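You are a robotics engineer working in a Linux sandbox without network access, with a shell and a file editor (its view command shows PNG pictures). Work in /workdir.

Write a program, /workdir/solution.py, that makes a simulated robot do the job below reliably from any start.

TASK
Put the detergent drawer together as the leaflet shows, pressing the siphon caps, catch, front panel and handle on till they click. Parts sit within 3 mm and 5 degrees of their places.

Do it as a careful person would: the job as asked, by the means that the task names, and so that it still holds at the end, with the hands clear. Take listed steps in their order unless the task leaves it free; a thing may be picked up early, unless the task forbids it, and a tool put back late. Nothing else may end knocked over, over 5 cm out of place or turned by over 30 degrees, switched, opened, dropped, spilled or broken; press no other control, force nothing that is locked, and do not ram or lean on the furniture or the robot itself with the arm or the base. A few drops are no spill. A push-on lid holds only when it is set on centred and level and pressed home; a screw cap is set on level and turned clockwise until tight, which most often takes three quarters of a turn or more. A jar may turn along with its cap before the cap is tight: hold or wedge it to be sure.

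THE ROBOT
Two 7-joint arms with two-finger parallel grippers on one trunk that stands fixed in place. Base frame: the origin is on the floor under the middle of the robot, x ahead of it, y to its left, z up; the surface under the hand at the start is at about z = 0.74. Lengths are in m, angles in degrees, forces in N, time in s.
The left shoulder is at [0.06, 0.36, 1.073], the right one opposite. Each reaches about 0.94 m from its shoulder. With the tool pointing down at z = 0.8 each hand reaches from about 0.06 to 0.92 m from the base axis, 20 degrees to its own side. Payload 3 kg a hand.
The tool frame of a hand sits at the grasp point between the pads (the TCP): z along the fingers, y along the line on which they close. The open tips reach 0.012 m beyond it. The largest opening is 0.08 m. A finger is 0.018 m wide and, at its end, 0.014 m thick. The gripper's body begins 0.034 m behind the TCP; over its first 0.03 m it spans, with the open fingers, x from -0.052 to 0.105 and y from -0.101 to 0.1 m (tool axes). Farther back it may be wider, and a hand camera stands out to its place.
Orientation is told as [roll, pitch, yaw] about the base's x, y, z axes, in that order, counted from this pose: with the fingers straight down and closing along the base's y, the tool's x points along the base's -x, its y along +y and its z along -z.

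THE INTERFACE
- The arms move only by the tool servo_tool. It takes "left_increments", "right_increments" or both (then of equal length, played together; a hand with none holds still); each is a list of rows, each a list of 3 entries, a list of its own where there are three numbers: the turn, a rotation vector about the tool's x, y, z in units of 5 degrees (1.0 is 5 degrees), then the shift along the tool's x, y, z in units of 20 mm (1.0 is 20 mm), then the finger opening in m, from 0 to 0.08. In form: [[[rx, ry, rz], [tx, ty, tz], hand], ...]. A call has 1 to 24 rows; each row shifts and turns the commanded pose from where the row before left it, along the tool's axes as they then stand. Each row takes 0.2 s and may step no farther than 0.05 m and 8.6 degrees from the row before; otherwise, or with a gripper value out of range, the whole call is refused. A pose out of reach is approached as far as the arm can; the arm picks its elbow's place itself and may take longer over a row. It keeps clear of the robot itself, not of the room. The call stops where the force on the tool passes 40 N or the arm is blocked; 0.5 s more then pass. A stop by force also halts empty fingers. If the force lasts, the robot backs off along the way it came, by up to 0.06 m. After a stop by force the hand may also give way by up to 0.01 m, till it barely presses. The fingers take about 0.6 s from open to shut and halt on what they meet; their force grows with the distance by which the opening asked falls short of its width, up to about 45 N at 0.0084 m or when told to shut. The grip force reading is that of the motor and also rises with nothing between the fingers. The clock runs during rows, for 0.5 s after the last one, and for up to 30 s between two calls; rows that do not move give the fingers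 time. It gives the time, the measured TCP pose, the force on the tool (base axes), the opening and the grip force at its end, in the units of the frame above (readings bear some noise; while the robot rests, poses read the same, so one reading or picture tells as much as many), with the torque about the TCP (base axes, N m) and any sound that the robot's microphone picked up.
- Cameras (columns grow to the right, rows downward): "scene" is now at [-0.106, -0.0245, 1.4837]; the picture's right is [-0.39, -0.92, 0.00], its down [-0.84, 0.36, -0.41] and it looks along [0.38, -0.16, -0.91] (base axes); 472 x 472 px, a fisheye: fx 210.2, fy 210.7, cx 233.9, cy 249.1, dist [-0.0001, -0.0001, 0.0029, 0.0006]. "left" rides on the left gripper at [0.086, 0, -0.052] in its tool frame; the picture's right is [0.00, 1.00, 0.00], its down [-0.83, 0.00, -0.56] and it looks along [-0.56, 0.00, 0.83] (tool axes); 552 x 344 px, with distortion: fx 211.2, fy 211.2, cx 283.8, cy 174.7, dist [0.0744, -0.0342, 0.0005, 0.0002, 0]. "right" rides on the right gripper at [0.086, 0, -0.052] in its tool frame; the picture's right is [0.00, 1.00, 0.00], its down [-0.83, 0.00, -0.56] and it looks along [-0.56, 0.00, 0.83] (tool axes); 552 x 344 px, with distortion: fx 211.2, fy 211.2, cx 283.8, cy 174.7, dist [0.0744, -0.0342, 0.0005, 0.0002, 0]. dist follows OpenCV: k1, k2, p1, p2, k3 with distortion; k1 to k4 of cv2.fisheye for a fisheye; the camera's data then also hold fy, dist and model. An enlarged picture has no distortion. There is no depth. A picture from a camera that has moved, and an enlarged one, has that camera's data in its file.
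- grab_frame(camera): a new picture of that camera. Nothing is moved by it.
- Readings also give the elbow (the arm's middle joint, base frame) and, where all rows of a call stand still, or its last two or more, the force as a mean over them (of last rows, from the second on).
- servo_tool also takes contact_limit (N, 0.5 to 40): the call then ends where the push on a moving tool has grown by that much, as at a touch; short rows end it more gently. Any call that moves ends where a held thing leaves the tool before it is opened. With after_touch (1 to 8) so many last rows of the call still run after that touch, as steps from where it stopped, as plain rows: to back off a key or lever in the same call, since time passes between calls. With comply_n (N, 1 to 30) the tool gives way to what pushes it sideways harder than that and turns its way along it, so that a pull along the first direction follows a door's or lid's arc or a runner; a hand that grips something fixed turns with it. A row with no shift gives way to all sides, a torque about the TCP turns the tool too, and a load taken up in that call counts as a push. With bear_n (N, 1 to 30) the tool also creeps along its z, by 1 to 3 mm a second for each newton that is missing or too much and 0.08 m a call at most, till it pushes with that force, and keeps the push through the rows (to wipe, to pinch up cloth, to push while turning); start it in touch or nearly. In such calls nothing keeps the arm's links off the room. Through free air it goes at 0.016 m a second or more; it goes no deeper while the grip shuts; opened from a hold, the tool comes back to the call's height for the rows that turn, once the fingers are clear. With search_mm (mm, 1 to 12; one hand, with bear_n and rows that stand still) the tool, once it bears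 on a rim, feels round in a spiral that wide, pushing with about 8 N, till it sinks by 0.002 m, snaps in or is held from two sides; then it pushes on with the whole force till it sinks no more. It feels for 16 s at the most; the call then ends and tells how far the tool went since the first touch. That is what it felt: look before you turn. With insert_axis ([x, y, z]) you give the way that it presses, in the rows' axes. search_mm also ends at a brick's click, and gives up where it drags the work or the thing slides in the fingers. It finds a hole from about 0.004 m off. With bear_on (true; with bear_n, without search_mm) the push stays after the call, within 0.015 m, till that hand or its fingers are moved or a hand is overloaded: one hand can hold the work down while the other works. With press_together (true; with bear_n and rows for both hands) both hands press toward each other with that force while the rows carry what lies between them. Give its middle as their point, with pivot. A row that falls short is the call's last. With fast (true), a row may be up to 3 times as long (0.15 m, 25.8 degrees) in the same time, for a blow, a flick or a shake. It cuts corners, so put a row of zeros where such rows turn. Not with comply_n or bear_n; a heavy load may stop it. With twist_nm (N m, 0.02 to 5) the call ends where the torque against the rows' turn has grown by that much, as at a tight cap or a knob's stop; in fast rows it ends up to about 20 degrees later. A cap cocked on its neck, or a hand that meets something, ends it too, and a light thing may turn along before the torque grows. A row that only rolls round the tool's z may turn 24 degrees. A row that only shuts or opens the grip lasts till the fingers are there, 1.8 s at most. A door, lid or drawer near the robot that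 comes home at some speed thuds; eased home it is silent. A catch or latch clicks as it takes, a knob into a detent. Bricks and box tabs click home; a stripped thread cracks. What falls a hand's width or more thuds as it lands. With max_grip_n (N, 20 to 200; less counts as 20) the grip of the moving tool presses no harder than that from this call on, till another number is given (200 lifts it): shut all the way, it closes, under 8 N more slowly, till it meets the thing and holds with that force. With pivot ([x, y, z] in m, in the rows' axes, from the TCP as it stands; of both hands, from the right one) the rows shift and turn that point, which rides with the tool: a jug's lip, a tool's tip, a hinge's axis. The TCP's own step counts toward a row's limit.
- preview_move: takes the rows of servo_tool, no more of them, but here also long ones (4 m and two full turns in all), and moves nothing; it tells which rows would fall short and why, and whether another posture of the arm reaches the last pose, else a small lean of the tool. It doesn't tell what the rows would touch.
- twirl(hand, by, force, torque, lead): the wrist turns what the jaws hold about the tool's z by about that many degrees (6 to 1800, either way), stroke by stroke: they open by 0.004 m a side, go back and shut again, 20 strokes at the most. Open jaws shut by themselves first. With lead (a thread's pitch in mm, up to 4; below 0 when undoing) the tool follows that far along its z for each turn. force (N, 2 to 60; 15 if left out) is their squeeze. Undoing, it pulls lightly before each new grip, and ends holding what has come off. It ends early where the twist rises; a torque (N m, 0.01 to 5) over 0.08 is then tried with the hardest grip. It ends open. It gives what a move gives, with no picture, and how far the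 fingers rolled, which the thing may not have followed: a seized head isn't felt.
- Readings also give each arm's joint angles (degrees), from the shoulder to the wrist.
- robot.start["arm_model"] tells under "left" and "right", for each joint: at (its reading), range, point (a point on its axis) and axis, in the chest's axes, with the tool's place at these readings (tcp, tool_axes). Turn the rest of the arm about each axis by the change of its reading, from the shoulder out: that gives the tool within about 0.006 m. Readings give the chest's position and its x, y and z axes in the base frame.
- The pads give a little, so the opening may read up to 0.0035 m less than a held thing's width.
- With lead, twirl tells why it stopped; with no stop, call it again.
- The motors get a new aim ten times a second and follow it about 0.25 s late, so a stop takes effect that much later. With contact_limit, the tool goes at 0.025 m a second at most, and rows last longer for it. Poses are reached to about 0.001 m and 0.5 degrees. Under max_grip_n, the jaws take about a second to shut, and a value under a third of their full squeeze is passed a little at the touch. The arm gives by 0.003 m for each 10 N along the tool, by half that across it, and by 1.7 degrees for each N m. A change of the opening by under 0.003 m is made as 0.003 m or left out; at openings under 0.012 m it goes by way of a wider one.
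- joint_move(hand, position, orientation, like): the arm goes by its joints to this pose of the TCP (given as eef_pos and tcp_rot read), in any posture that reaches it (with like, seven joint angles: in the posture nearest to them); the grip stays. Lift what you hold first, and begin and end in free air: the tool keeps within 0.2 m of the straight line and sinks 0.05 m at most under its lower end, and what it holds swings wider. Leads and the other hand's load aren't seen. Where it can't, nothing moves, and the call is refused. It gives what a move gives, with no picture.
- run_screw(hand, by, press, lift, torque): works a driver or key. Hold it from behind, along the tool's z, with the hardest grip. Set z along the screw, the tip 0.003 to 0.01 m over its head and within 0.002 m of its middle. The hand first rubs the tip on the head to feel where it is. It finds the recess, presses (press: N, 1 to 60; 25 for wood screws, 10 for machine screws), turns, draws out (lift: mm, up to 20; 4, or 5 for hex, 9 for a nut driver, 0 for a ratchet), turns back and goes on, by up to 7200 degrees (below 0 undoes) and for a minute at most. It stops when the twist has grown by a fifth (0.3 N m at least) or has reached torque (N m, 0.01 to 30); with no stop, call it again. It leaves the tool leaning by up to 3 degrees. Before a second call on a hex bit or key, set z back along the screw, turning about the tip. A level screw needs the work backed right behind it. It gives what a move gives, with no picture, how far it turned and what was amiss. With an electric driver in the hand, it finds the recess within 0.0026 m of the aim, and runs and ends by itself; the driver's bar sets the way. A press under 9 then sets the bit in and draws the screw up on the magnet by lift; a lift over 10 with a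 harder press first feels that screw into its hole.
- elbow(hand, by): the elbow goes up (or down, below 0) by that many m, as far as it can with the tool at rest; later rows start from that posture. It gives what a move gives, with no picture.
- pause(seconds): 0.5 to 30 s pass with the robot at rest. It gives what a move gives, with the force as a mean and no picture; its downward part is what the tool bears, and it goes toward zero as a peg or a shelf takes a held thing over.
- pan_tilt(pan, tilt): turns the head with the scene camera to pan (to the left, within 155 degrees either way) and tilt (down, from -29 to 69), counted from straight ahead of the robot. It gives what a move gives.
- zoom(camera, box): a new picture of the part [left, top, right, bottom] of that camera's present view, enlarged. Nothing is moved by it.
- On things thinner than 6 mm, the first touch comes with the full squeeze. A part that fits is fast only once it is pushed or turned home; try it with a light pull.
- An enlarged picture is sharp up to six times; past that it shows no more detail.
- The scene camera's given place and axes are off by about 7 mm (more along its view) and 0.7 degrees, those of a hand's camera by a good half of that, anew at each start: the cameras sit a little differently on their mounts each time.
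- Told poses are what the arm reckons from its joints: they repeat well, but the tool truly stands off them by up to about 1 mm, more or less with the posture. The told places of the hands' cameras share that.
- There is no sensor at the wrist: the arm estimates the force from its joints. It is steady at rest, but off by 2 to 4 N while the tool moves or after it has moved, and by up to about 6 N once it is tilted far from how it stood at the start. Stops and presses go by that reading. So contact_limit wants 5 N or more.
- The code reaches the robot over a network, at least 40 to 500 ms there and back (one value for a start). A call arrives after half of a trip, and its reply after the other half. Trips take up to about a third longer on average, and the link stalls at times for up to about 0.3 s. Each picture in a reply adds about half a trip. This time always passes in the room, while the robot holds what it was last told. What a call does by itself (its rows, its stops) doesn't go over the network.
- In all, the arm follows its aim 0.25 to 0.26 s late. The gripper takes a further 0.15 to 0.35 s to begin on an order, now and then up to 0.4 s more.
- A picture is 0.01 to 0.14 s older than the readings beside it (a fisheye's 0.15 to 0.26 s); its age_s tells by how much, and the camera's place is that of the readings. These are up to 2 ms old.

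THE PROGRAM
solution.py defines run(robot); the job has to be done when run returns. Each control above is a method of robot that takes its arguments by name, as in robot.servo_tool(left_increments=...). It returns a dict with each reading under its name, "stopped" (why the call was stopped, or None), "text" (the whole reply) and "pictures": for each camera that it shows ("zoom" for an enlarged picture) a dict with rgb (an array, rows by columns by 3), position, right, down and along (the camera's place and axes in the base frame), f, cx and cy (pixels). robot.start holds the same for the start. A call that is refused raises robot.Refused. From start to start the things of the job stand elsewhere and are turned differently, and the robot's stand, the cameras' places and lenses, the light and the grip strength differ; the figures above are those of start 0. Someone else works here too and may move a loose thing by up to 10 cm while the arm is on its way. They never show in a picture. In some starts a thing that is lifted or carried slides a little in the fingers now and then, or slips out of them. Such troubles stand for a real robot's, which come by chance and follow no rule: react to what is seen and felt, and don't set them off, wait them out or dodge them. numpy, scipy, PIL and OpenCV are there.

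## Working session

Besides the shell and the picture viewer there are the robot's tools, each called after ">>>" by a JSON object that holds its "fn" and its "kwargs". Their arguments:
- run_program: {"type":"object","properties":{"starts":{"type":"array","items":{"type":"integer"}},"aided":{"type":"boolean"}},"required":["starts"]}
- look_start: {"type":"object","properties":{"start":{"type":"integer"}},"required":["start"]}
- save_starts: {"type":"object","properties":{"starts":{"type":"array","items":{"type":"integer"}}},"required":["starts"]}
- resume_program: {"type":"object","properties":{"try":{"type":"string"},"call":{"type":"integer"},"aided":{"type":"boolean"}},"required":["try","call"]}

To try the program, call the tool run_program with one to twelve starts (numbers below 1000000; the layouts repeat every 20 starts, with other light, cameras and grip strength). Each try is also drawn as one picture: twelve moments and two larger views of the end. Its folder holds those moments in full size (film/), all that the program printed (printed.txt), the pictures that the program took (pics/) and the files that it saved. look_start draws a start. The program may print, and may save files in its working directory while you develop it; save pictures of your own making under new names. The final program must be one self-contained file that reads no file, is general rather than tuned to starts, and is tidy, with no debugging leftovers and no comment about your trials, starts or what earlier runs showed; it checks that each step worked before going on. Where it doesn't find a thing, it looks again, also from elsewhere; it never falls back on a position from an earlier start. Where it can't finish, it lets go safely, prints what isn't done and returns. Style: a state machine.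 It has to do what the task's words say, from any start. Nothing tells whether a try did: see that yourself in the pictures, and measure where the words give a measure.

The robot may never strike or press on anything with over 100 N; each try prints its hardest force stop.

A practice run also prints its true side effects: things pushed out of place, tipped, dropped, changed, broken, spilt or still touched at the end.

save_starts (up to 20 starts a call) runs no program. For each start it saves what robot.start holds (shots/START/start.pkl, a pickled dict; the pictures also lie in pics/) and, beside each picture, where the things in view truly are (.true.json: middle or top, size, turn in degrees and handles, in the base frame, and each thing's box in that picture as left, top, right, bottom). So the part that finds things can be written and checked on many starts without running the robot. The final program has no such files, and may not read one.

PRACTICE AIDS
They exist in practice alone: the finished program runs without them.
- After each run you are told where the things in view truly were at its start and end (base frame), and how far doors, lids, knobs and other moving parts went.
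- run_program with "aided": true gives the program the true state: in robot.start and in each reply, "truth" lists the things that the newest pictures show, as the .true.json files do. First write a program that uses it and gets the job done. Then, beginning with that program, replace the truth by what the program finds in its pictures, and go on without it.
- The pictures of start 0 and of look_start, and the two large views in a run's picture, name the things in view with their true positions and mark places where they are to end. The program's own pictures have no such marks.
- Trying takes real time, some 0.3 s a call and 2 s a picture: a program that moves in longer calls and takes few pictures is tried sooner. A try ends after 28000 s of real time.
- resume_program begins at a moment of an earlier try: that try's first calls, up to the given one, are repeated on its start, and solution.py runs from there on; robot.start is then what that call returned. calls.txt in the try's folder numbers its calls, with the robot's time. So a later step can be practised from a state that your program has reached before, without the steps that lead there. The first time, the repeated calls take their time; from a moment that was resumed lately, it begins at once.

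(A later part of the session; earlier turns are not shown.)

```bash
cd /workdir && cat src/50_world.py src/37_search.py
```

```text
# ---------------------------------------------------------------- what is where

@dataclass(eq=False)
class Step:
    """One step of the leaflet, with its part once that has been found."""
    name: str
    seat: np.ndarray
    places: list                # things near which to search while the part is missing
    part: Body = None
    askew: bool = False         # whether the part lies on other things rather than on the table
    doubtful: bool = False      # whether the part might also lie another way round
    views: list = ()            # close views of the part since it was last touched
    pushes: int = 0             # how often the part has been pushed since it was last lifted
    done: bool = False

    @property
    def kind(self):
        return KINDS[self.name]

    def put(self, part, askew=False):
        self.part, self.askew, self.doubtful, self.views = part, askew, False, []


def on_mat(across, yaw):
    """The doubt about a thing that is known to rest on the table."""
    return spread(across, 0.01, 0.01, yaw)


class World:
    """The things on the table, as last seen."""

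    def __init__(self):
        self.shell, self.holder = Body(SHAPES["shell"], np.eye(4)), Body(SHAPES["holder"], np.eye(4))
        self.leaflet, self.table = [], None
        self.steps = [Step(name, seat, [self.shell, self.holder]) for name, seat in LEAFLET]
        for step in self.steps:
            step.put(Body(step.kind.shape, step.kind.stand, self.holder) if step.kind.is_plate else None)

    def parts(self, carrier):
        return [step.part for step in self.steps if step.part and step.part.carrier is carrier]

    def drawer(self):
        return [self.shell] + self.parts(self.shell)

    def known(self, but=()):
        """The modelled things that are not in a hand."""
        bodies = self.drawer() + [self.holder] + self.parts(self.holder) + self.parts(None) + self.leaflet
        return [body for body in bodies if body not in but]

    def obstacles(self, but=()):
        return self.known(but) + self.table.clutter if self.table else self.leaflet

    def find_fixtures(self, views):
        """Finds the leaflet, the shell and the holder, and which way they face. Returns whether it could."""
        if leaflet := find_leaflet(views):
            self.leaflet = [leaflet]
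        known = list(self.leaflet)
        for name, body in (("shell", self.shell), ("holder", self.holder)):
            found = find_box(name, views, known)
            if found is None:
                return False
            group = [body] + self.parts(body)

            def merit(pose):
                body.pose = pose
                return sum(fit(Body(b.shape, b.pose), [view], spread(5, 2, 0.3, 2), known + [g for g in group if g is not b], 20)
                           for view in views for b in group)
            body.pose = max((found.pose, found.pose @ turn("z", 180)), key=merit)
            known += group
            fit(body, views, on_mat(4, 2), known)
        return True

    def settle(self, views, lenses=()):
        """Fits the fixtures, and the lenses if given, to views of the shell. Returns how well each view suits."""
        for view in views:
            pin(view, self.shell, spread(5, 3, 0.4, 1), self.known())
        doubts = {body: on_mat(3, 1) for body in (self.shell, self.holder)}
        doubts |= {plate: spread(1, 0.5, 0.5, 0.5) for plate in self.parts(self.holder)}
        adjust(doubts, views, self.known(), lenses, (2 * MM, 1 * MM, 0.5 * MM, 0, 0))
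        return [edge_score(self.shell, [view], self.known())[0] for view in views]

    def take_stock(self, views):
        """Finds the parts that rest on the table. Returns whether all parts are accounted for."""
        loose = [step for step in self.steps if step.part is None or not (step.part.carrier or step.askew)]
        loose.sort(key=lambda step: (step.kind.shape.colour == WHITE, step.part is None))
        for step in loose:
            if step.part:
                self.lose(step)
        self.table = Table(views, self.known())
        for step in loose:
            step.put(next(iter(spot(step.kind, views, self.known(), self.table)), None))
        self.table = Table(views, self.known())
        return all(step.part for step in self.steps)

    def sight(self, fixture, views, held=()):
        """Measures the shell or the holder anew. Returns whether it is still about where it was."""
        fixture.pose = level = on_table(*fixture.pose[:2, 3], heading(fixture.pose))
        seen = fit(fixture, views, spread(3, 0.3, 0.05, 1.5), self.known() + list(held)) > 0.25
        if not seen:
            fixture.pose = level
        return seen

    def confirm(self, views, place):
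        """Whether the shell and the holder still stand where they did, as far as they are near the place."""
        return all(self.sight(fixture, views) for fixture in (self.shell, self.holder)
                   if np.linalg.norm((fixture.centre() - place)[:2]) < 0.22)

    def examine(self, step, view):
        """Measures a step's part in a close view before it is taken. Returns whether it was seen."""
        kind, part, others = step.kind, step.part, self.known(but=[step.part])
        if part.carrier or step.askew:
            return fit(part, [view], spread(1.5, 0.5, 0.7, 0.7), others) > 0.25
        choices = kind.distinct(spot(kind, [view], others, self.table, part.centre()), 4) + [Body(part.shape, part.pose)]
        choices = [body for body in choices if fit(body, [view], spread(3, 0.2, 0.1, 8), others) > 0.3]
        if not choices:
            return False
        step.views = [view] + step.views[:3]
        merits = {body: support(body, step.views, others) for body in choices}
        best, *rivals = kind.distinct(sorted(choices, key=merits.get, reverse=True), 2)
        step.doubtful = any(merits[rival] > 0.75 * merits[best] for rival in rivals)
        part.pose = kind.nearest(best.pose, part.pose)
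        return True

    def lose(self, step):
        """Forgets a part that isn't where it should be."""
        step.places = [Body(step.part.shape, step.part.pose), self.shell, self.holder]
        step.put(None)

    def depth_in_guides(self, step, pose):
        """The step's seat as the part at this pose would take it, and how far above that it is; None if it is off its guides."""
        local = inv(self.shell.pose) @ pose
        seat = step.kind.nearest(step.seat, local)
        *aside, above = (local - seat)[:3, 3]
        upright = gap(local, seat)[1] < (20 if step.name == "cap" else 4)
        return (seat, above) if upright and np.linalg.norm(aside) < 2.5 * MM and above > -3 * MM else None

    def find(self, step, views, place):
        """Finds a missing part near the place, however it lies. Returns whether it could."""
        kind, others, merits = step.kind, self.known(), {}
        level = kind.distinct(spot(kind, views, others, self.table, place), 4)

        def weigh(bodies):
            for body in bodies:
                doubt = spread(3, 0.2, 0.1, 8) if body in level else spread(3, 3, 4, 4)
                if np.linalg.norm((body.centre() - place)[:2]) < 0.2 and fit(body, views, doubt, others, 20) > 0.3:
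                    if clearance(body, others) > -2.5 * MM or self.depth_in_guides(step, body.pose):
                        merits[body] = support(body, views, others) * (1.1 if body in level else 1)
        weigh(level + kind.distinct(Search(kind.shape, views, others, place).guesses(), 8))
        weigh(Body(kind.shape, raised(self.shell.pose @ step.seat, by * MM)) for by in (0, 6, 12))
        if kind.is_plate:
            weigh(Body(kind.shape, self.holder.pose @ kind.stand @ shift(by * MM)) for by in range(-36, 37, 12))
        if not merits:
            return False
        about = max(merits, key=merits.get).pose @ shift(*kind.shape.middle)
        weigh(Body(kind.shape, about @ turn(axis, 180) @ shift(*-kind.shape.middle)) for axis in "xyz")
        best = max(merits, key=merits.get)
        if step.name == "cap" and best not in level:
            spins = (best.pose @ turn("z", spin) for spin in range(0, 180, 2))
            best.pose = min(spins, key=lambda pose: abs(pose[:3, 0] @ self.shell.pose[:3, 0]))
        step.put(best, best not in level)
        step.views = views
        self.table.clutter = [heap for heap in self.table.clutter if clearance(best, [heap]) > 0]
        seat, above = self.depth_in_guides(step, best.pose) or (None, np.inf)
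        if above < (kind.loose if step.pushes < 2 else 3) * MM:
            step.put(Body(kind.shape, seat, self.shell))
        elif step.askew and (np.abs(apply(inv(self.shell.pose), best.centre())) < self.shell.shape.high)[:2].all():
            best.ride(self.shell)
        return True


class Clues:
    """The signs of a fallen part in one view: its colour and the edges that nothing known accounts for.
    The view is laid flat on the table, so that a point shows where the ray from the eye through it lands."""
    SLANTS = 8

    def __init__(self, view, colour, known, place):
        self.eye = view.pose()[:3, 3]
        alike = [body for body in known if body.shape.colour == colour]
        self.chart = chart = Chart([view], alike, place[:2], (0.25, 0.25), 1.4 * MM, 2 * MM)
        points = np.dstack([chart.grid, np.full(chart.grid.shape[:2], TABLE)])
        self.colour = np.nan_to_num(2 * chart.layers(colour)[0] - 1)

        share = [np.max([body.blocks(row, self.eye) for body in known], 0) for row in np.array_split(points[::2, ::2].reshape(-1, 3), 8)]
        share = np.concatenate(share).reshape(points[::2, ::2].shape[:2]).repeat(2, 0).repeat(2, 1)[:len(points), :len(points)]
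        pixels, depth = view.project(points)
        seen = view.inside(pixels, 3) & (depth > 0.02) & (view.sample(pixels, view.covered([], 0)) == 0)
        self.floor = np.where(seen, TABLE + share * (self.eye[2] - TABLE) - 3 * MM, np.inf)

        flat = np.log(view.sample(pixels))
        slope = [cv2.Sobel(flat, cv2.CV_32F, *order).mean(2) / 4 for order in ((0, 1), (1, 0))]
        steep, slant = np.hypot(*slope), np.arctan2(slope[1], slope[0]) + np.pi / 2
        strength = seen * (steep > 0.75 * cv2.dilate(steep, np.ones((5, 5)))) * steep ** 2 / (steep ** 2 + 0.08 ** 2)
        explained = np.zeros_like(steep)
        for trace in traces_of_all(known, view):
            ends = [trace.world + side * trace.body.shape.tangents[trace.index] @ trace.body.pose[:3, :3].T * trace.length for side in (-0.5, 0.5)]
            cv2.polylines(explained, np.round(self.cells(np.stack(ends, 1))[..., ::-1]).astype(np.int32), False, 1.0, 2)
        self.edges = {}
        for reach in (5, 2):
            layers = [(strength * (1 - explained) * np.cos(slant - k * np.pi / self.SLANTS) ** 8).astype(np.float32) for k in range(self.SLANTS)]
            grown = [cv2.dilate(layer, np.ones((reach + 1 - reach % 2,) * 2)) for layer in layers]
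            self.edges[reach] = np.array([cv2.GaussianBlur(layer, (0, 0), reach / 2) for layer in grown])

    def cells(self, points):
        rays = points - self.eye.astype(points.dtype)
        stretch = np.float32(TABLE - self.eye[2]) / np.minimum(rays[..., 2:], -0.01)
        return (rays[..., :2] * stretch + (self.eye[:2] - self.chart.grid[0, 0]).astype(points.dtype)) / self.chart.cell

    def lookup(self, points):
        """The cells in which the points show, and whether nothing known hides them."""
        cells = self.cells(points)
        rows, columns = np.moveaxis((cells + 0.5).astype(np.int32).clip(0, len(self.floor) - 1), -1, 0)
        return cells, (rows, columns), points[..., 2] > self.floor[rows, columns]


def traces_of_all(bodies, view):
    return [trace for body in bodies for trace in traces_of(body, [view], bodies, 0.0)]


class Search:
    """Finds a part that may lie in any way, by trying many poses and improving the best ones."""

    def __init__(self, shape, views, known, place):
        self.shape, self.place, self.random = shape, place, np.random.default_rng(0)
        self.clues = [Clues(view, shape.colour, known, place) for view in views]
        self.faces, self.normals, self.area = shape.surface(110, self.random)
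        sharp = np.flatnonzero(shape.sharp)
        self.edges = sharp[np.linspace(0, len(sharp) - 1, 90).astype(int)]
        self.length = shape.step * len(sharp) / 90

    def merits(self, rotations, centres, reach):
        """For each pose, the area (m2) of the clues that speak for it, less those against it."""
        shape, turned = self.shape, rotations.transpose(0, 2, 1).astype(np.float32)

        def placed(points):
            return (points - shape.middle).astype(np.float32) @ turned + centres[:, None].astype(np.float32)
        faces, edges = placed(self.faces), placed(shape.points[self.edges])
        onward = placed(shape.points[self.edges] + 3 * MM * shape.tangents[self.edges])
        merit = -np.maximum(TABLE - edges[..., 2].min(1), 0) * shape.radius * 2 * len(self.clues)
        for clue in self.clues:
            toward = unit(((clue.eye - centres)[:, None] @ rotations)[:, 0]).astype(np.float32)
            _, index, shown = clue.lookup(faces)
            merit = merit + self.area * (shown * clue.colour[index] * np.maximum(toward @ self.normals.T, 0)).sum(1)
            cells, index, shown = clue.lookup(edges)
            along = clue.cells(onward) - cells
            slant = np.round(np.arctan2(along[..., 1], along[..., 0]) * clue.SLANTS / np.pi).astype(int) % clue.SLANTS
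            rim = (toward @ shape.one[self.edges].T > 0) != (toward @ shape.two[self.edges].T > 0)
            merit = merit + 8 * MM * self.length * (shown * rim * (clue.edges[reach][slant, *index] - 0.15)).sum(1)
        return merit

    def guesses(self):
        """The poses found, as bodies, the best first."""
        random, radius, count = self.random, self.shape.radius, 8000
        spots = np.r_[self.place[:2], TABLE] + random.uniform((-0.15, -0.15, 0), (0.15, 0.15, 0.075), (200000, 3))
        promise = 0.0
        for clue in self.clues:
            _, index, shown = clue.lookup(spots)
            promise = promise + np.where(shown, clue.colour[index], -0.15)
        weights = np.exp(8 * np.minimum(promise / len(self.clues), 0.5))
        centres = random.choice(spots, count, p=weights / weights.sum()) + random.normal(0, 0.1 * radius, (count, 3))
        rotations = Rotation.random(count, random).as_matrix()
        merits = self.merits(rotations, centres, 5)
        for kept, stride, reach in ((300, 0.25, 5), (120, 0.12, 5), (60, 0.06, 5), (40, 0.03, 2)):
            best = np.argsort(-merits)[:kept]
            rotations, centres = rotations[best], centres[best]
            for _ in range(7):
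                steps = random.normal(0, stride, (kept, 8, 6)) * random.uniform(0.2, 1, (kept, 8, 1)) * (np.arange(8) > 0)[:, None]
                rotations = Rotation.from_rotvec(steps[..., 3:].reshape(-1, 3)).as_matrix() @ rotations.repeat(8, 0)
                centres = (centres[:, None] + 0.5 * radius * steps[..., :3]).reshape(-1, 3)
                merits = self.merits(rotations, centres, reach)
                best = merits.reshape(kept, 8).argmax(1) + 8 * np.arange(kept)
                rotations, centres, merits = rotations[best], centres[best], merits[best]
        poses = np.tile(np.eye(4), (len(merits), 1, 1))
        poses[:, :3, :3], poses[:, :3, 3] = rotations, centres - rotations @ self.shape.middle
        return [Body(self.shape, poses[i]) for i in np.argsort(-merits)]
```

```bash
cd /workdir && cat src/60_planner.py
```

```text
# ---------------------------------------------------------------- planning

HOVER = 0.06        # the height over a grasp from which the hand looks and comes down
CRUISE = 0.11       # the height over the table that hands and loads keep while they travel
PLAIN = 16          # a plain hold leans by no more than this from the part's own upright
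CLOSING = {"x": turn("z", 90), "y": np.eye(4), "z": turn("x", 90), "yz": turn("x", -47)}

# What the planner allows itself: the arm's strain, the hand's clearance, and how much wider than a part the fingers open.
Limits = collections.namedtuple("Limits", "strain margin slack")
EASY, TIGHT = Limits(4, 2.5 * MM, 12 * MM), Limits(16, 0.5 * MM, 7 * MM)
# The stops that a part may make on its way to its seat: in the other hand, or on the table.
HANDED, UPRIGHT, LYING = "handed", "upright", "lying"
WAYS = [(), (UPRIGHT,), (LYING, UPRIGHT), (HANDED,), (HANDED, UPRIGHT), (UPRIGHT, UPRIGHT)]
PLATE_WAYS = [(), (HANDED,), (LYING, HANDED)]


@dataclass(eq=False)
class Move:
    """One arm takes a body and lets go of it somewhere else."""
    arm: Arm
    body: Body
    hold: np.ndarray            # the tool in the body's frame
    ease: np.ndarray            # how the tool stands off that till the fingers close and turn the body
    width: float                # of the body between the pads
    opening: float              # of the fingers while they come and go
    cost: float
    goal: np.ndarray = None     # the body's pose on release; None if it goes to its seat
    rest: np.ndarray = None     # the pose in which it then comes to rest; for a seat, in the shell's frame
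    early: float = 0.0          # how far above the seat the fingers let go
    then: "Move" = None         # the other hand's move, if that takes the body over at the goal

    def tool(self, back=0.0):
        """The tool's pose for taking the body, or so far back from it."""
        tool = self.body.pose @ self.hold
        return tool @ shift(z=-back) if isinstance(self.body.carrier, Arm) else backed(tool, back) @ self.ease


def backed(tool, by):
    """The tool drawn back as steeply as its pads can slide along what is between them."""
    return shift(*unit((0, 0, 1) - tool[:3, 1] * tool[2, 1]) * by) @ tool


def strains(arm, poses):
    """The arm's strain at each pose; equal poses are solved once."""
    _, first, index = np.unique(np.reshape(poses, (-1, 16)).round(4) + 0.0, axis=0, return_index=True, return_inverse=True)
    return arm.solve(np.array(poses)[first])[1][index.ravel()]


def strains_with_hover(arm, tools):
    return strains(arm, list(tools) + [backed(tool, HOVER) for tool in tools]).reshape(2, -1).max(0)


def has_room(tool, opening, others, margin=EASY.margin, sink=MM):
    """Whether the hand fits there. Only the fingertips may touch the table."""
    hand = hand_body(tool, opening)
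    heights = hand.corners()[:, 2] - TABLE
    return heights.min() > -sink and heights[16:].min() > margin and clearance(hand, others, 3 * MM) > margin


@functools.cache
def pad_poses(kind, count):
    """Every way for the pads to meet the part at its first so many grips, each with its width and the grip's number."""
    ways = {}
    for number, (point, axis, width) in enumerate(kind.grips[:count]):
        for spin, lean, flip in itertools.product(kind.turns, np.arange(-180, 180, 7.5), (0, 180)):
            pads = turn("z", spin) @ shift(*np.array(point) * MM) @ CLOSING[axis] @ DOWN @ turn("y", lean) @ turn("z", flip)
            ways.setdefault((pads.round(5) + 0.0).tobytes(), (pads, width * MM, number))
    return list(ways.values())


def is_plain(pads):
    return pads[2, 2] < -np.cos(np.radians(PLAIN))


def holds(kind, pose, plain):
    """The ways to take a part that stands or lies at the pose: (hold, ease, width, cost)."""
    steepest = 0.12 if abs(apply(pose, kind.shape.corners)[:, 2].min() - TABLE) < MM and not kind.is_plate else 0.88
    for local, width, number in pad_poses(kind, 1 if plain else None):
        pads = pose @ local
        if abs(pads[2, 1]) > steepest or pads[2, 2] > -0.3 or (plain and not is_plain(local)):
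            continue
        slope = np.degrees(np.arcsin(pads[2, 1]))
        level = pads[:3, :3].T @ unit(np.cross((0, 0, 1), pads[:3, 1]))
        for eased in (0, np.clip(slope, -18, 18)) if abs(slope) > 12 else (0,):
            ease = shift(z=PAD) @ twist(np.r_[0, 0, 0, level * np.radians(eased)]) @ shift(z=-PAD)
            tool = pads @ shift(z=-PAD) @ ease
            thin = pads[2, 3] < TABLE + 7.2 * MM
            if lean_of(tool) < (9 if thin and kind.is_plate else 54) and tool[2, 2] < 0 and abs(slope - eased) < 45:
                lowest = apply(tool, hand_shape(round((width + EASY.slack) / MM), False).corners)[:, 2].min()
                lift = max(0.0, TABLE + (-0.5 if thin else 2) * MM - lowest)
                for by in (lift, lift + 3 * MM) if number == 0 or (lift and not thin) else (lift,):
                    if by < (13 if thin else 8) * MM:
                        cost = (lean_of(tool) / 25) ** 2 + 80 * by + (eased / 15) ** 2 + (number > 1 and kind is not SHELL)
                        yield inv(pose) @ raised(tool, by) @ inv(ease), ease, width, cost


class Planner:
    """Chooses arms, holds, resting places, paths and points of view."""

    def __init__(self, rig, world):
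        self.rig, self.world, self.limits = rig, world, EASY

    def picks(self, kind, body, others, plain=False, most_strain=None):
        """The moves by which an arm can take the body, the easiest first."""
        ways = list(holds(kind, body.pose, plain))
        tools = [body.pose @ hold @ ease for hold, ease, _, _ in ways]
        openings = [min(OPEN, way[2] + self.limits.slack) for way in ways]
        room = functools.cache(lambda i: has_room(tools[i], openings[i], others + [body], self.limits.margin)
                               and clearance(hand_body(tools[i], ways[i][2], False), others, MM) > 0)
        moves = []
        for arm in self.rig.arms:
            if tools and arm.distance_to(body.centre()) < 1.0:
                strain = strains_with_hover(arm, tools)
                across = (min(0.0, arm.side * body.centre()[1]) / 0.2) ** 2
                moves += [Move(arm, body, *way[:3], openings[i], way[3] + across + strain[i]) for i, way in enumerate(ways)
                          if strain[i] < (most_strain or self.limits.strain) and room(i)]
        return sorted(moves, key=lambda move: move.cost)

    def seat_holds(self, step):
        """The plain holds with which an arm could let go of the step's part at its seat."""
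        kind, world = step.kind, self.world
        seated = Body(kind.shape, raised(world.shell.pose @ step.seat, kind.loose / 2 * MM))
        if clearance(seated, world.obstacles(but=world.drawer() + [step.part]), 8 * MM) < 7 * MM:
            return []
        return self.picks(kind, seated, world.obstacles(but=[step.part]), True, 1.5)

    def pushing(self, step):
        """A move whose arm and hold suit a push on the step's seated part, or None."""
        above = Body(step.part.shape, raised(step.part.pose, step.kind.loose * MM))
        return next(iter(self.picks(step.kind, above, self.world.obstacles(but=[step.part]), True, 6)), None)

    def reseating(self, step, move):
        """The move, amended for the way the part really sits in the hand; None if it can't be seated so."""
        others, hold = self.world.obstacles(), inv(step.part.local)
        for early in np.linspace(move.early, step.kind.loose * MM, 4):
            tool = raised(self.world.shell.pose @ move.rest @ hold, early)
            if has_room(tool, move.opening, others, MM) and strains_with_hover(move.arm, [tool])[0] < 6:
                return replace(move, early=early)
        return None

    def seating(self, step, picks):
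        """The best way to go on from one of these picks to the seat, or None."""
        kind, shell, others = step.kind, self.world.shell, self.world.obstacles(but=[step.part])
        seats = [step.seat @ turn("z", spin) for spin in kind.turns]
        for early in np.array([0, 0.5, 1]) * kind.loose * MM:
            options = []
            for arm in self.rig.arms:
                ways = list(itertools.product([pick for pick in picks if pick.arm is arm][:240 // len(seats)], seats))
                tools = np.array([raised(shell.pose @ seat @ pick.hold, early) for pick, seat in ways])
                if ways:
                    across = (min(0.0, arm.side * (shell.pose @ step.seat)[1, 3]) / 0.2) ** 2
                    options += [(pick.cost + across + strain + (lean_of(tool) / 11) ** 2 + abs(yaw) / 400, tool, pick, seat)
                                for (pick, seat), tool, strain, yaw
                                in zip(ways, tools, strains_with_hover(arm, tools), arm.lean_and_yaw(tools)[1])
                                if strain < (1.5 if lean_of(tool) < PLAIN else 3) and tool[2, 2] < -0.5]
            for cost, tool, pick, seat in sorted(options, key=lambda option: option[0])[:60]:
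                if has_room(tool, pick.opening, others):
                    return replace(pick, cost=cost, rest=seat, early=early)
        return None

    def free_spots(self, shape, others):
        """Places on the table with room for the shape, and how much room each has to spare."""
        spots = np.array([(x, y, TABLE + 4 * MM) for x in np.arange(0.34, 0.8, 0.03) for y in np.arange(-0.57, 0.6, 0.03)])
        spare = np.min([body.distance(spots) for body in others] + [self.world.table.inland(spots) - 0.02], 0) - shape.radius
        return spots[spare > 0.015], spare[spare > 0.015]

    def landings(self, kind, picks, attitudes):
        """The best few ways to set a part down from these picks: (cost, pick, its attitude in the hand and at rest).
        It may be let go a little askew, so that the hand leans less; a plate falls flat from any slant."""
        ways = []
        for pick, attitude, (slant, cost) in itertools.product(picks, attitudes, zip((0, 30, 60) if kind.is_plate else (0, 5, 10), (0, 1, 4))):
            tool = attitude @ pick.hold
            if tool[2, 2] < -np.cos(np.radians(55 + slant)):
                held = twist(np.r_[0, 0, 0, unit(np.cross(tool[:3, 2], (0, 0, -1))) * np.radians(slant)]) @ attitude
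                ways.append((pick.cost + cost + (lean_of(held @ pick.hold) / 25) ** 2, pick, held, attitude))
        roomy = (way for way in sorted(ways, key=lambda way: way[0])
                 if has_room(resting(kind.shape, way[2], 0, 0, 0) @ way[1].hold, way[1].opening, []))
        return list(itertools.islice(roomy, 5))

    def set_downs(self, step, body, picks, attitudes):
        """Ways to go on from these picks and set the part down in one of the attitudes, handy for its seat, the best first."""
        shape, seat, others = body.shape, (self.world.shell.pose @ step.seat)[:3, 3], self.world.obstacles(but=[step.part])
        finisher = min(self.rig.arms, key=lambda arm: arm.distance_to(seat))
        spots, spare = self.free_spots(shape, others)
        options = []
        for arm in self.rig.arms:
            awkward = sum(((a.distance_to(spots) - 0.56) / 0.14) ** 2 for a in (arm, finisher)) - 20 * np.minimum(spare, 0.08)
            awkward += 1.5 * (np.linalg.norm(spots - body.centre(), axis=1) + np.linalg.norm(spots - seat, axis=1))
            tries = [(cost + awkward[i], pick, resting(shape, held, *spots[i, :2], yaw), resting(shape, attitude, *spots[i, :2], yaw))
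                     for cost, pick, held, attitude in self.landings(step.kind, [p for p in picks if p.arm is arm], attitudes)
                     for i in np.argsort(awkward)[:30:3] for yaw in range(0, 360, 30)]
            if tries:
                strain = strains(arm, [goal @ pick.hold for _, pick, goal, _ in tries])
                options += [replace(pick, cost=cost + s, goal=goal, rest=rest)
                            for (cost, pick, goal, rest), s in zip(tries, strain) if s < 2.5]
        offered = []
        for move in sorted(options, key=lambda move: move.cost):
            fresh = all(np.dot(gap(move.rest, rest), (1 / 0.08, 1 / 70)) > 1 for rest in offered)
            if fresh and has_room(move.goal @ move.hold, move.opening, others):
                offered.append(move.rest)
                yield move

    def meeting(self, pick, take):
        """The body's pose in the air at which both arms hold it with the least strain, and that strain."""
        mine, theirs = pick.hold[:3, 2], take.hold[:3, 2]
        frame, leftward, up = shift(*(pick.hold + take.hold)[:3, 3] / 2), unit(theirs - mine) * pick.arm.side, -unit(mine + theirs)
        frame[:3, :3] = np.c_[np.cross(leftward, up), leftward, up]
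        poses = np.array([shift(x, 0, TABLE + 0.24) @ turn("z", yaw) @ turn("y", roll) @ turn("x", tip) @ inv(frame) for x, yaw, roll, tip
                          in itertools.product((0.5, 0.58, 0.66), (0, -25, 25), (0, -15, -30, 15), (0, -12, 12))])
        strain = strains(pick.arm, poses @ pick.hold) + strains(take.arm, poses @ take.hold)
        strain += strains(take.arm, poses @ take.hold @ shift(z=-2 * HOVER))
        return poses[strain.argmin()], strain.min()

    def hand_overs(self, kind, picks, plain):
        """Ways to go on from these picks and hold the part out to the other hand, the best first."""
        takes = [(pads @ shift(z=-PAD), width, (lean_of(pads) / 18) ** 2 + (number > 0))
                 for pads, width, number in pad_poses(kind, 1 if plain else None) if is_plain(pads) or (not plain and pads[2, 2] < -0.6)]
        pairs = [(pick.cost + cost + 6 * along ** 2, pick, hold, width) for pick in picks[:120] for hold, width, cost in takes
                 if -0.75 < (along := pick.hold[:3, 2] @ hold[:3, 2]) < 0.6]
        for cost, pick, hold, width in sorted(pairs, key=lambda pair: pair[0])[:20000]:
            giver, opening = [hand_body(pick.hold, pick.opening)], min(OPEN, width + EASY.slack)
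            stages = (hand_body(hold, opening), hand_body(hold @ shift(z=-HOVER), OPEN))
            if all(clearance(hand, giver, 0.014) > 0.012 for hand in stages) and clearance(stages[0], [Body(kind.shape, np.eye(4))]) > 2 * MM:
                take = Move(self.rig.other(pick.arm), pick.body, hold, np.eye(4), width, opening, cost)
                goal, strain = self.meeting(pick, take)
                yield replace(pick, goal=goal, rest=goal, then=take) if strain < self.limits.strain else None

    def onward(self, step, body, picks, stops):
        """The first move of a way from one of these picks to the seat, with these stops; None if there is none."""
        kind = step.kind
        if not stops:
            return self.seating(step, picks)
        if stops[0] == HANDED:
            moves = filter(None, itertools.islice(self.hand_overs(kind, picks, not (stops[1:] or kind.is_plate)), 60))
            moves = (replace(move, then=self.onward(step, body, [move.then], stops[1:])) for move in moves)
            return next((move for move in moves if move.then), None)
        moves = itertools.islice(self.set_downs(step, body, picks, [np.eye(4)] if stops[0] == UPRIGHT else kind.lying()), 6)
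        return next((move for move in moves if self.next_move(step, Body(body.shape, move.rest), [stops[1:]])), None)

    def next_move(self, step, body, ways):
        """The first move of the first of these ways that leads to the step's seat, or None."""
        others = self.world.obstacles(but=[step.part])
        picks = functools.cache(lambda plain: self.picks(step.kind, body, others, plain))
        for stops in ways:
            plain = not stops and (not step.kind.is_plate or bool(picks(True)) or body.carrier is self.world.holder)
            if picks(plain) and (move := self.onward(step, body, picks(plain), stops)):
                return move
        return None

    def advance(self, step):
        """The next move of the step's own part, or None if there is no way as things stand."""
        ways = PLATE_WAYS if step.kind.is_plate else WAYS
        if step.part.carrier is self.world.holder and self.limits is EASY:
            ways = ways[:1]
        return (self.next_move(step, step.part, ways) or self.drag(step)) if self.seat_holds(step) else None

    def aside(self, step, picks):
        """Ways to go on from these picks and put the step's part anywhere on the table."""
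        return self.set_downs(step, step.part, picks, [np.eye(4)] + step.kind.lying())

    def open_spot(self, arm):
        """The pose in which the arm's load, turned as it is, would touch the table at a free place."""
        load = arm.load
        spots, spare = self.free_spots(load.shape, self.world.obstacles())
        best = np.argmin(np.abs(arm.distance_to(spots) - 0.55) + 0.3 * np.linalg.norm(spots - load.centre(), axis=1)
                         - 2 * np.minimum(spare, 0.09))
        return resting(load.shape, load.pose, *spots[best, :2], 0)

    def opens_way(self, step, body, pose):
        """Whether the step could go on if the body stood at that pose."""
        before, body.pose = body.pose, pose
        move, body.pose = self.advance(step), before
        return move is not None

    def clear_away(self, step):
        """A move that takes another loose part out of the step's way, or None."""
        for other in self.world.steps:
            part = other.part
            if other is not step and part in self.world.parts(None) and self.opens_way(step, part, raised(part.pose, -1)):
                picks = self.picks(other.kind, part, self.world.obstacles(but=[part]))
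                for move in itertools.islice(self.aside(other, picks), 5):
                    if self.opens_way(step, part, move.rest):
                        return move
        return None

    def touches(self, part):
        """The moves that set shut fingertips on top of the part, the easiest first."""
        points, normals, _ = part.shape.surface(80, np.random.default_rng(0))
        points = apply(part.pose, points[normals @ part.pose[2, :3] > 0.5])
        tools = [raised(tool_pose(point, yaw), TIP) for point in points for yaw in range(0, 360, 20)]
        moves = [Move(arm, part, inv(part.pose) @ tool, np.eye(4), 0.0, 0.0, strain + 30 * np.linalg.norm(tool[:2, 3] - part.centre()[:2]))
                 for arm in self.rig.arms for tool, strain in zip(tools, strains_with_hover(arm, tools)) if strain < self.limits.strain]
        return sorted(moves, key=lambda move: move.cost)

    def drag(self, step):
        """A move that draws a loose part out from between other things under the fingertips, or None."""
        part, others = step.part, self.world.obstacles(but=[step.part])
        if part.carrier or (self.limits is EASY and not step.kind.is_plate):
            return None
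        room, ways = clearance(part, others, 0.09), []
        for length, bearing in itertools.product((0.06, 0.12, 0.2), range(0, 360, 8)):
            path = [shift(*apply(turn("z", bearing), (way, 0, 0))) @ part.pose for way in np.arange(0.02, length + MM, 0.02)]
            end = Body(part.shape, path[-1])
            gain = clearance(end, others, 0.09) - room
            if gain > 0.015 and self.world.table.inland(end.corners()).min() > 0.03:
                if all(clearance(Body(part.shape, raised(pose, 4 * MM)), others, MM) > 0 for pose in path):
                    ways.append((0.2 * length - gain, path))
        touches = [move for move in (self.touches(part) if ways else []) if has_room(move.tool(), 0.0, others)]
        for _, path in sorted(ways, key=lambda way: way[0])[:20]:
            for move in touches[:100]:
                tools = [pose @ move.hold for pose in path]
                if all(has_room(tool, 0.0, others) for tool in tools) and strains(move.arm, tools).max() < self.limits.strain:
                    return replace(move, goal=path[-1], rest=path[-1])
        return None

    def plan(self, step):
        """The next move for the step, or None. The arms go toward their limits only where nothing else will do."""
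        for self.limits in (EASY, TIGHT):
            if move := self.advance(step) or self.clear_away(step) or self.slide(step):
                return move
        return None

    def reach_excess(self, shell_poses):
        """For each pose of the shell: how far the worst remaining seat lies beyond an arm's easy reach."""
        excess = []
        for step in self.world.steps:
            if not step.done:
                arms = self.rig.arms
                if step.part and step.part.carrier is self.world.holder:
                    arms = [min(arms, key=lambda arm: arm.distance_to(step.part.centre()))]
                seats = (shell_poses @ step.seat)[:, :3, 3]
                excess.append(np.min([np.abs(arm.distance_to(seats) - 0.56) - 0.16 for arm in arms], 0))
        return np.maximum(np.max(excess, 0), 0)

    def slide(self, step):
        """A move that slides the shell to where the step can be done, or None."""
        world, shell, start = self.world, self.world.shell, self.world.shell.pose
        others = world.obstacles(but=world.drawer())
        picks = [pick for pick in self.picks(SHELL, shell, world.obstacles(but=[shell])) if lean_of(pick.hold) < 24]
        shifts = np.arange(-0.22, 0.23, 0.02)
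        steps = np.array(list(itertools.product(shifts, shifts, range(-90, 91, 15))))
        goals = np.array([shift(x, y) @ start @ turn("z", yaw) for x, y, yaw in steps])
        costs = 6 * self.reach_excess(goals) + np.hypot(steps[:, 0], steps[:, 1]) + np.abs(steps[:, 2]) / 500
        tried = [np.zeros(3)]
        for i in np.argsort(costs)[:3000]:
            x, y, yaw = steps[i]
            path = (Body(shell.shape, shift(x * s, y * s) @ start @ turn("z", yaw * s)) for s in (1, 0.75, 0.5, 0.25))
            if np.linalg.norm((steps[i] - tried) / (0.035, 0.035, 20), axis=1).min() < 1 or len(tried) > 30:
                continue
            if all(world.table.inland(b.corners()).min() > 0.02 and clearance(b, others, 0.012) > 0.01 for b in path):
                tried.append(steps[i])
                pick = next((p for p in picks if strains(p.arm, [goals[i] @ p.hold])[0] < 3
                             and has_room(goals[i] @ p.hold, p.opening, others)), None)
                if pick and self.opens_way(step, shell, goals[i]):
                    return replace(pick, goal=goals[i], rest=goals[i])
        return None

    def bulk(self, arm, tool):
        """The hand and its load at a pose."""
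        return [hand_body(tool, arm.opening)] + ([Body(arm.load.shape, tool @ arm.load.local)] if arm.load else [])

    def headroom(self, arm, tool):
        """How far the hand and its load are above the height at which they can travel."""
        top = max([TABLE + CRUISE] + [part.corners()[:, 2].max() + 0.02 for part in self.world.parts(None)])
        return min(body.corners()[:, 2].min() for body in self.bulk(arm, tool)) - top

    def passes_leaflet(self, arm, tool, margin):
        return all(clearance(body, self.world.leaflet, 2 * margin) > margin for body in self.bulk(arm, tool))

    def route(self, arm, goal):
        """Poses that lead up, over everything on the table and down to the goal."""
        start = arm.aim
        if np.linalg.norm((goal - start)[:2, 3]) < 0.02 and gap(start, goal)[1] < 10:
            return arm.between(start, goal)
        inward = shift(-0.09, 0, 0.02)
        for drawn_in in (False, True):
            ends = [raised(pose, max(0.0, -self.headroom(arm, pose))) for pose in (start, goal)]
            sag = max(0.0, -min(self.headroom(arm, pose) for pose in arm.between(*ends)))
            up, over = (raised(pose, sag) for pose in ends)
            stations = [start, up] + [inward @ up, inward @ over] * drawn_in + [over, goal]
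            path = [pose for a, b in itertools.pairwise(stations) for pose in arm.between(a, b) + [b] * (b is up or b is over)]
            if strains(arm, path).max() < 8 and all(self.passes_leaflet(arm, pose, 0.01) for pose in path[:-1]):
                break
        return path

    def crowds(self, arm, path):
        """Whether the path comes near the other arm."""
        return arm.apart(arm.solve(path)[0]).min() < 0.04

    def vantage(self, arm, target, distances, elevations, fault, alone=False):
        """The best tool pose for a look at the target, given what is faulty about each eye point; None if none."""
        tools = [arm.aim]
        for bearing, distance, elevation in itertools.product(range(0, 360, 20), distances, elevations):
            eye = target + apply(turn("z", bearing) @ turn("y", -elevation), (distance, 0, 0))
            tool = tool_pose((0, 0, 0), bearing + 180, np.clip(elevation - 54, -12, 25))
            tools.append(shift(*(eye - apply(tool, CAMERA_IN_TOOL))) @ tool)
        joints, strain = arm.solve(tools)
        usable = (strain < 1.5) & (alone | (arm.apart(joints) > 0.05))
        sight = unit(apply(inv(arm.aim), target) - CAMERA_IN_TOOL)
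        usable[0] &= abs(sight[1]) < 0.15 and -0.9 < sight[0] < 0
        costs = {}
        for i in np.flatnonzero(usable):
            if self.headroom(arm, tools[i]) > 0 and self.passes_leaflet(arm, tools[i], 0.03):
                distance, angle = gap(tools[i], arm.aim)
                costs[i] = fault(apply(tools[i], CAMERA_IN_TOOL)) + strain[i] + 0.5 * distance + angle / 600 + 0.15 * (i > 0)
        for i in sorted(costs, key=costs.get)[:6]:
            if i == 0 or alone or not self.crowds(arm, self.route(arm, tools[i])):
                return tools[i]
        return None
```

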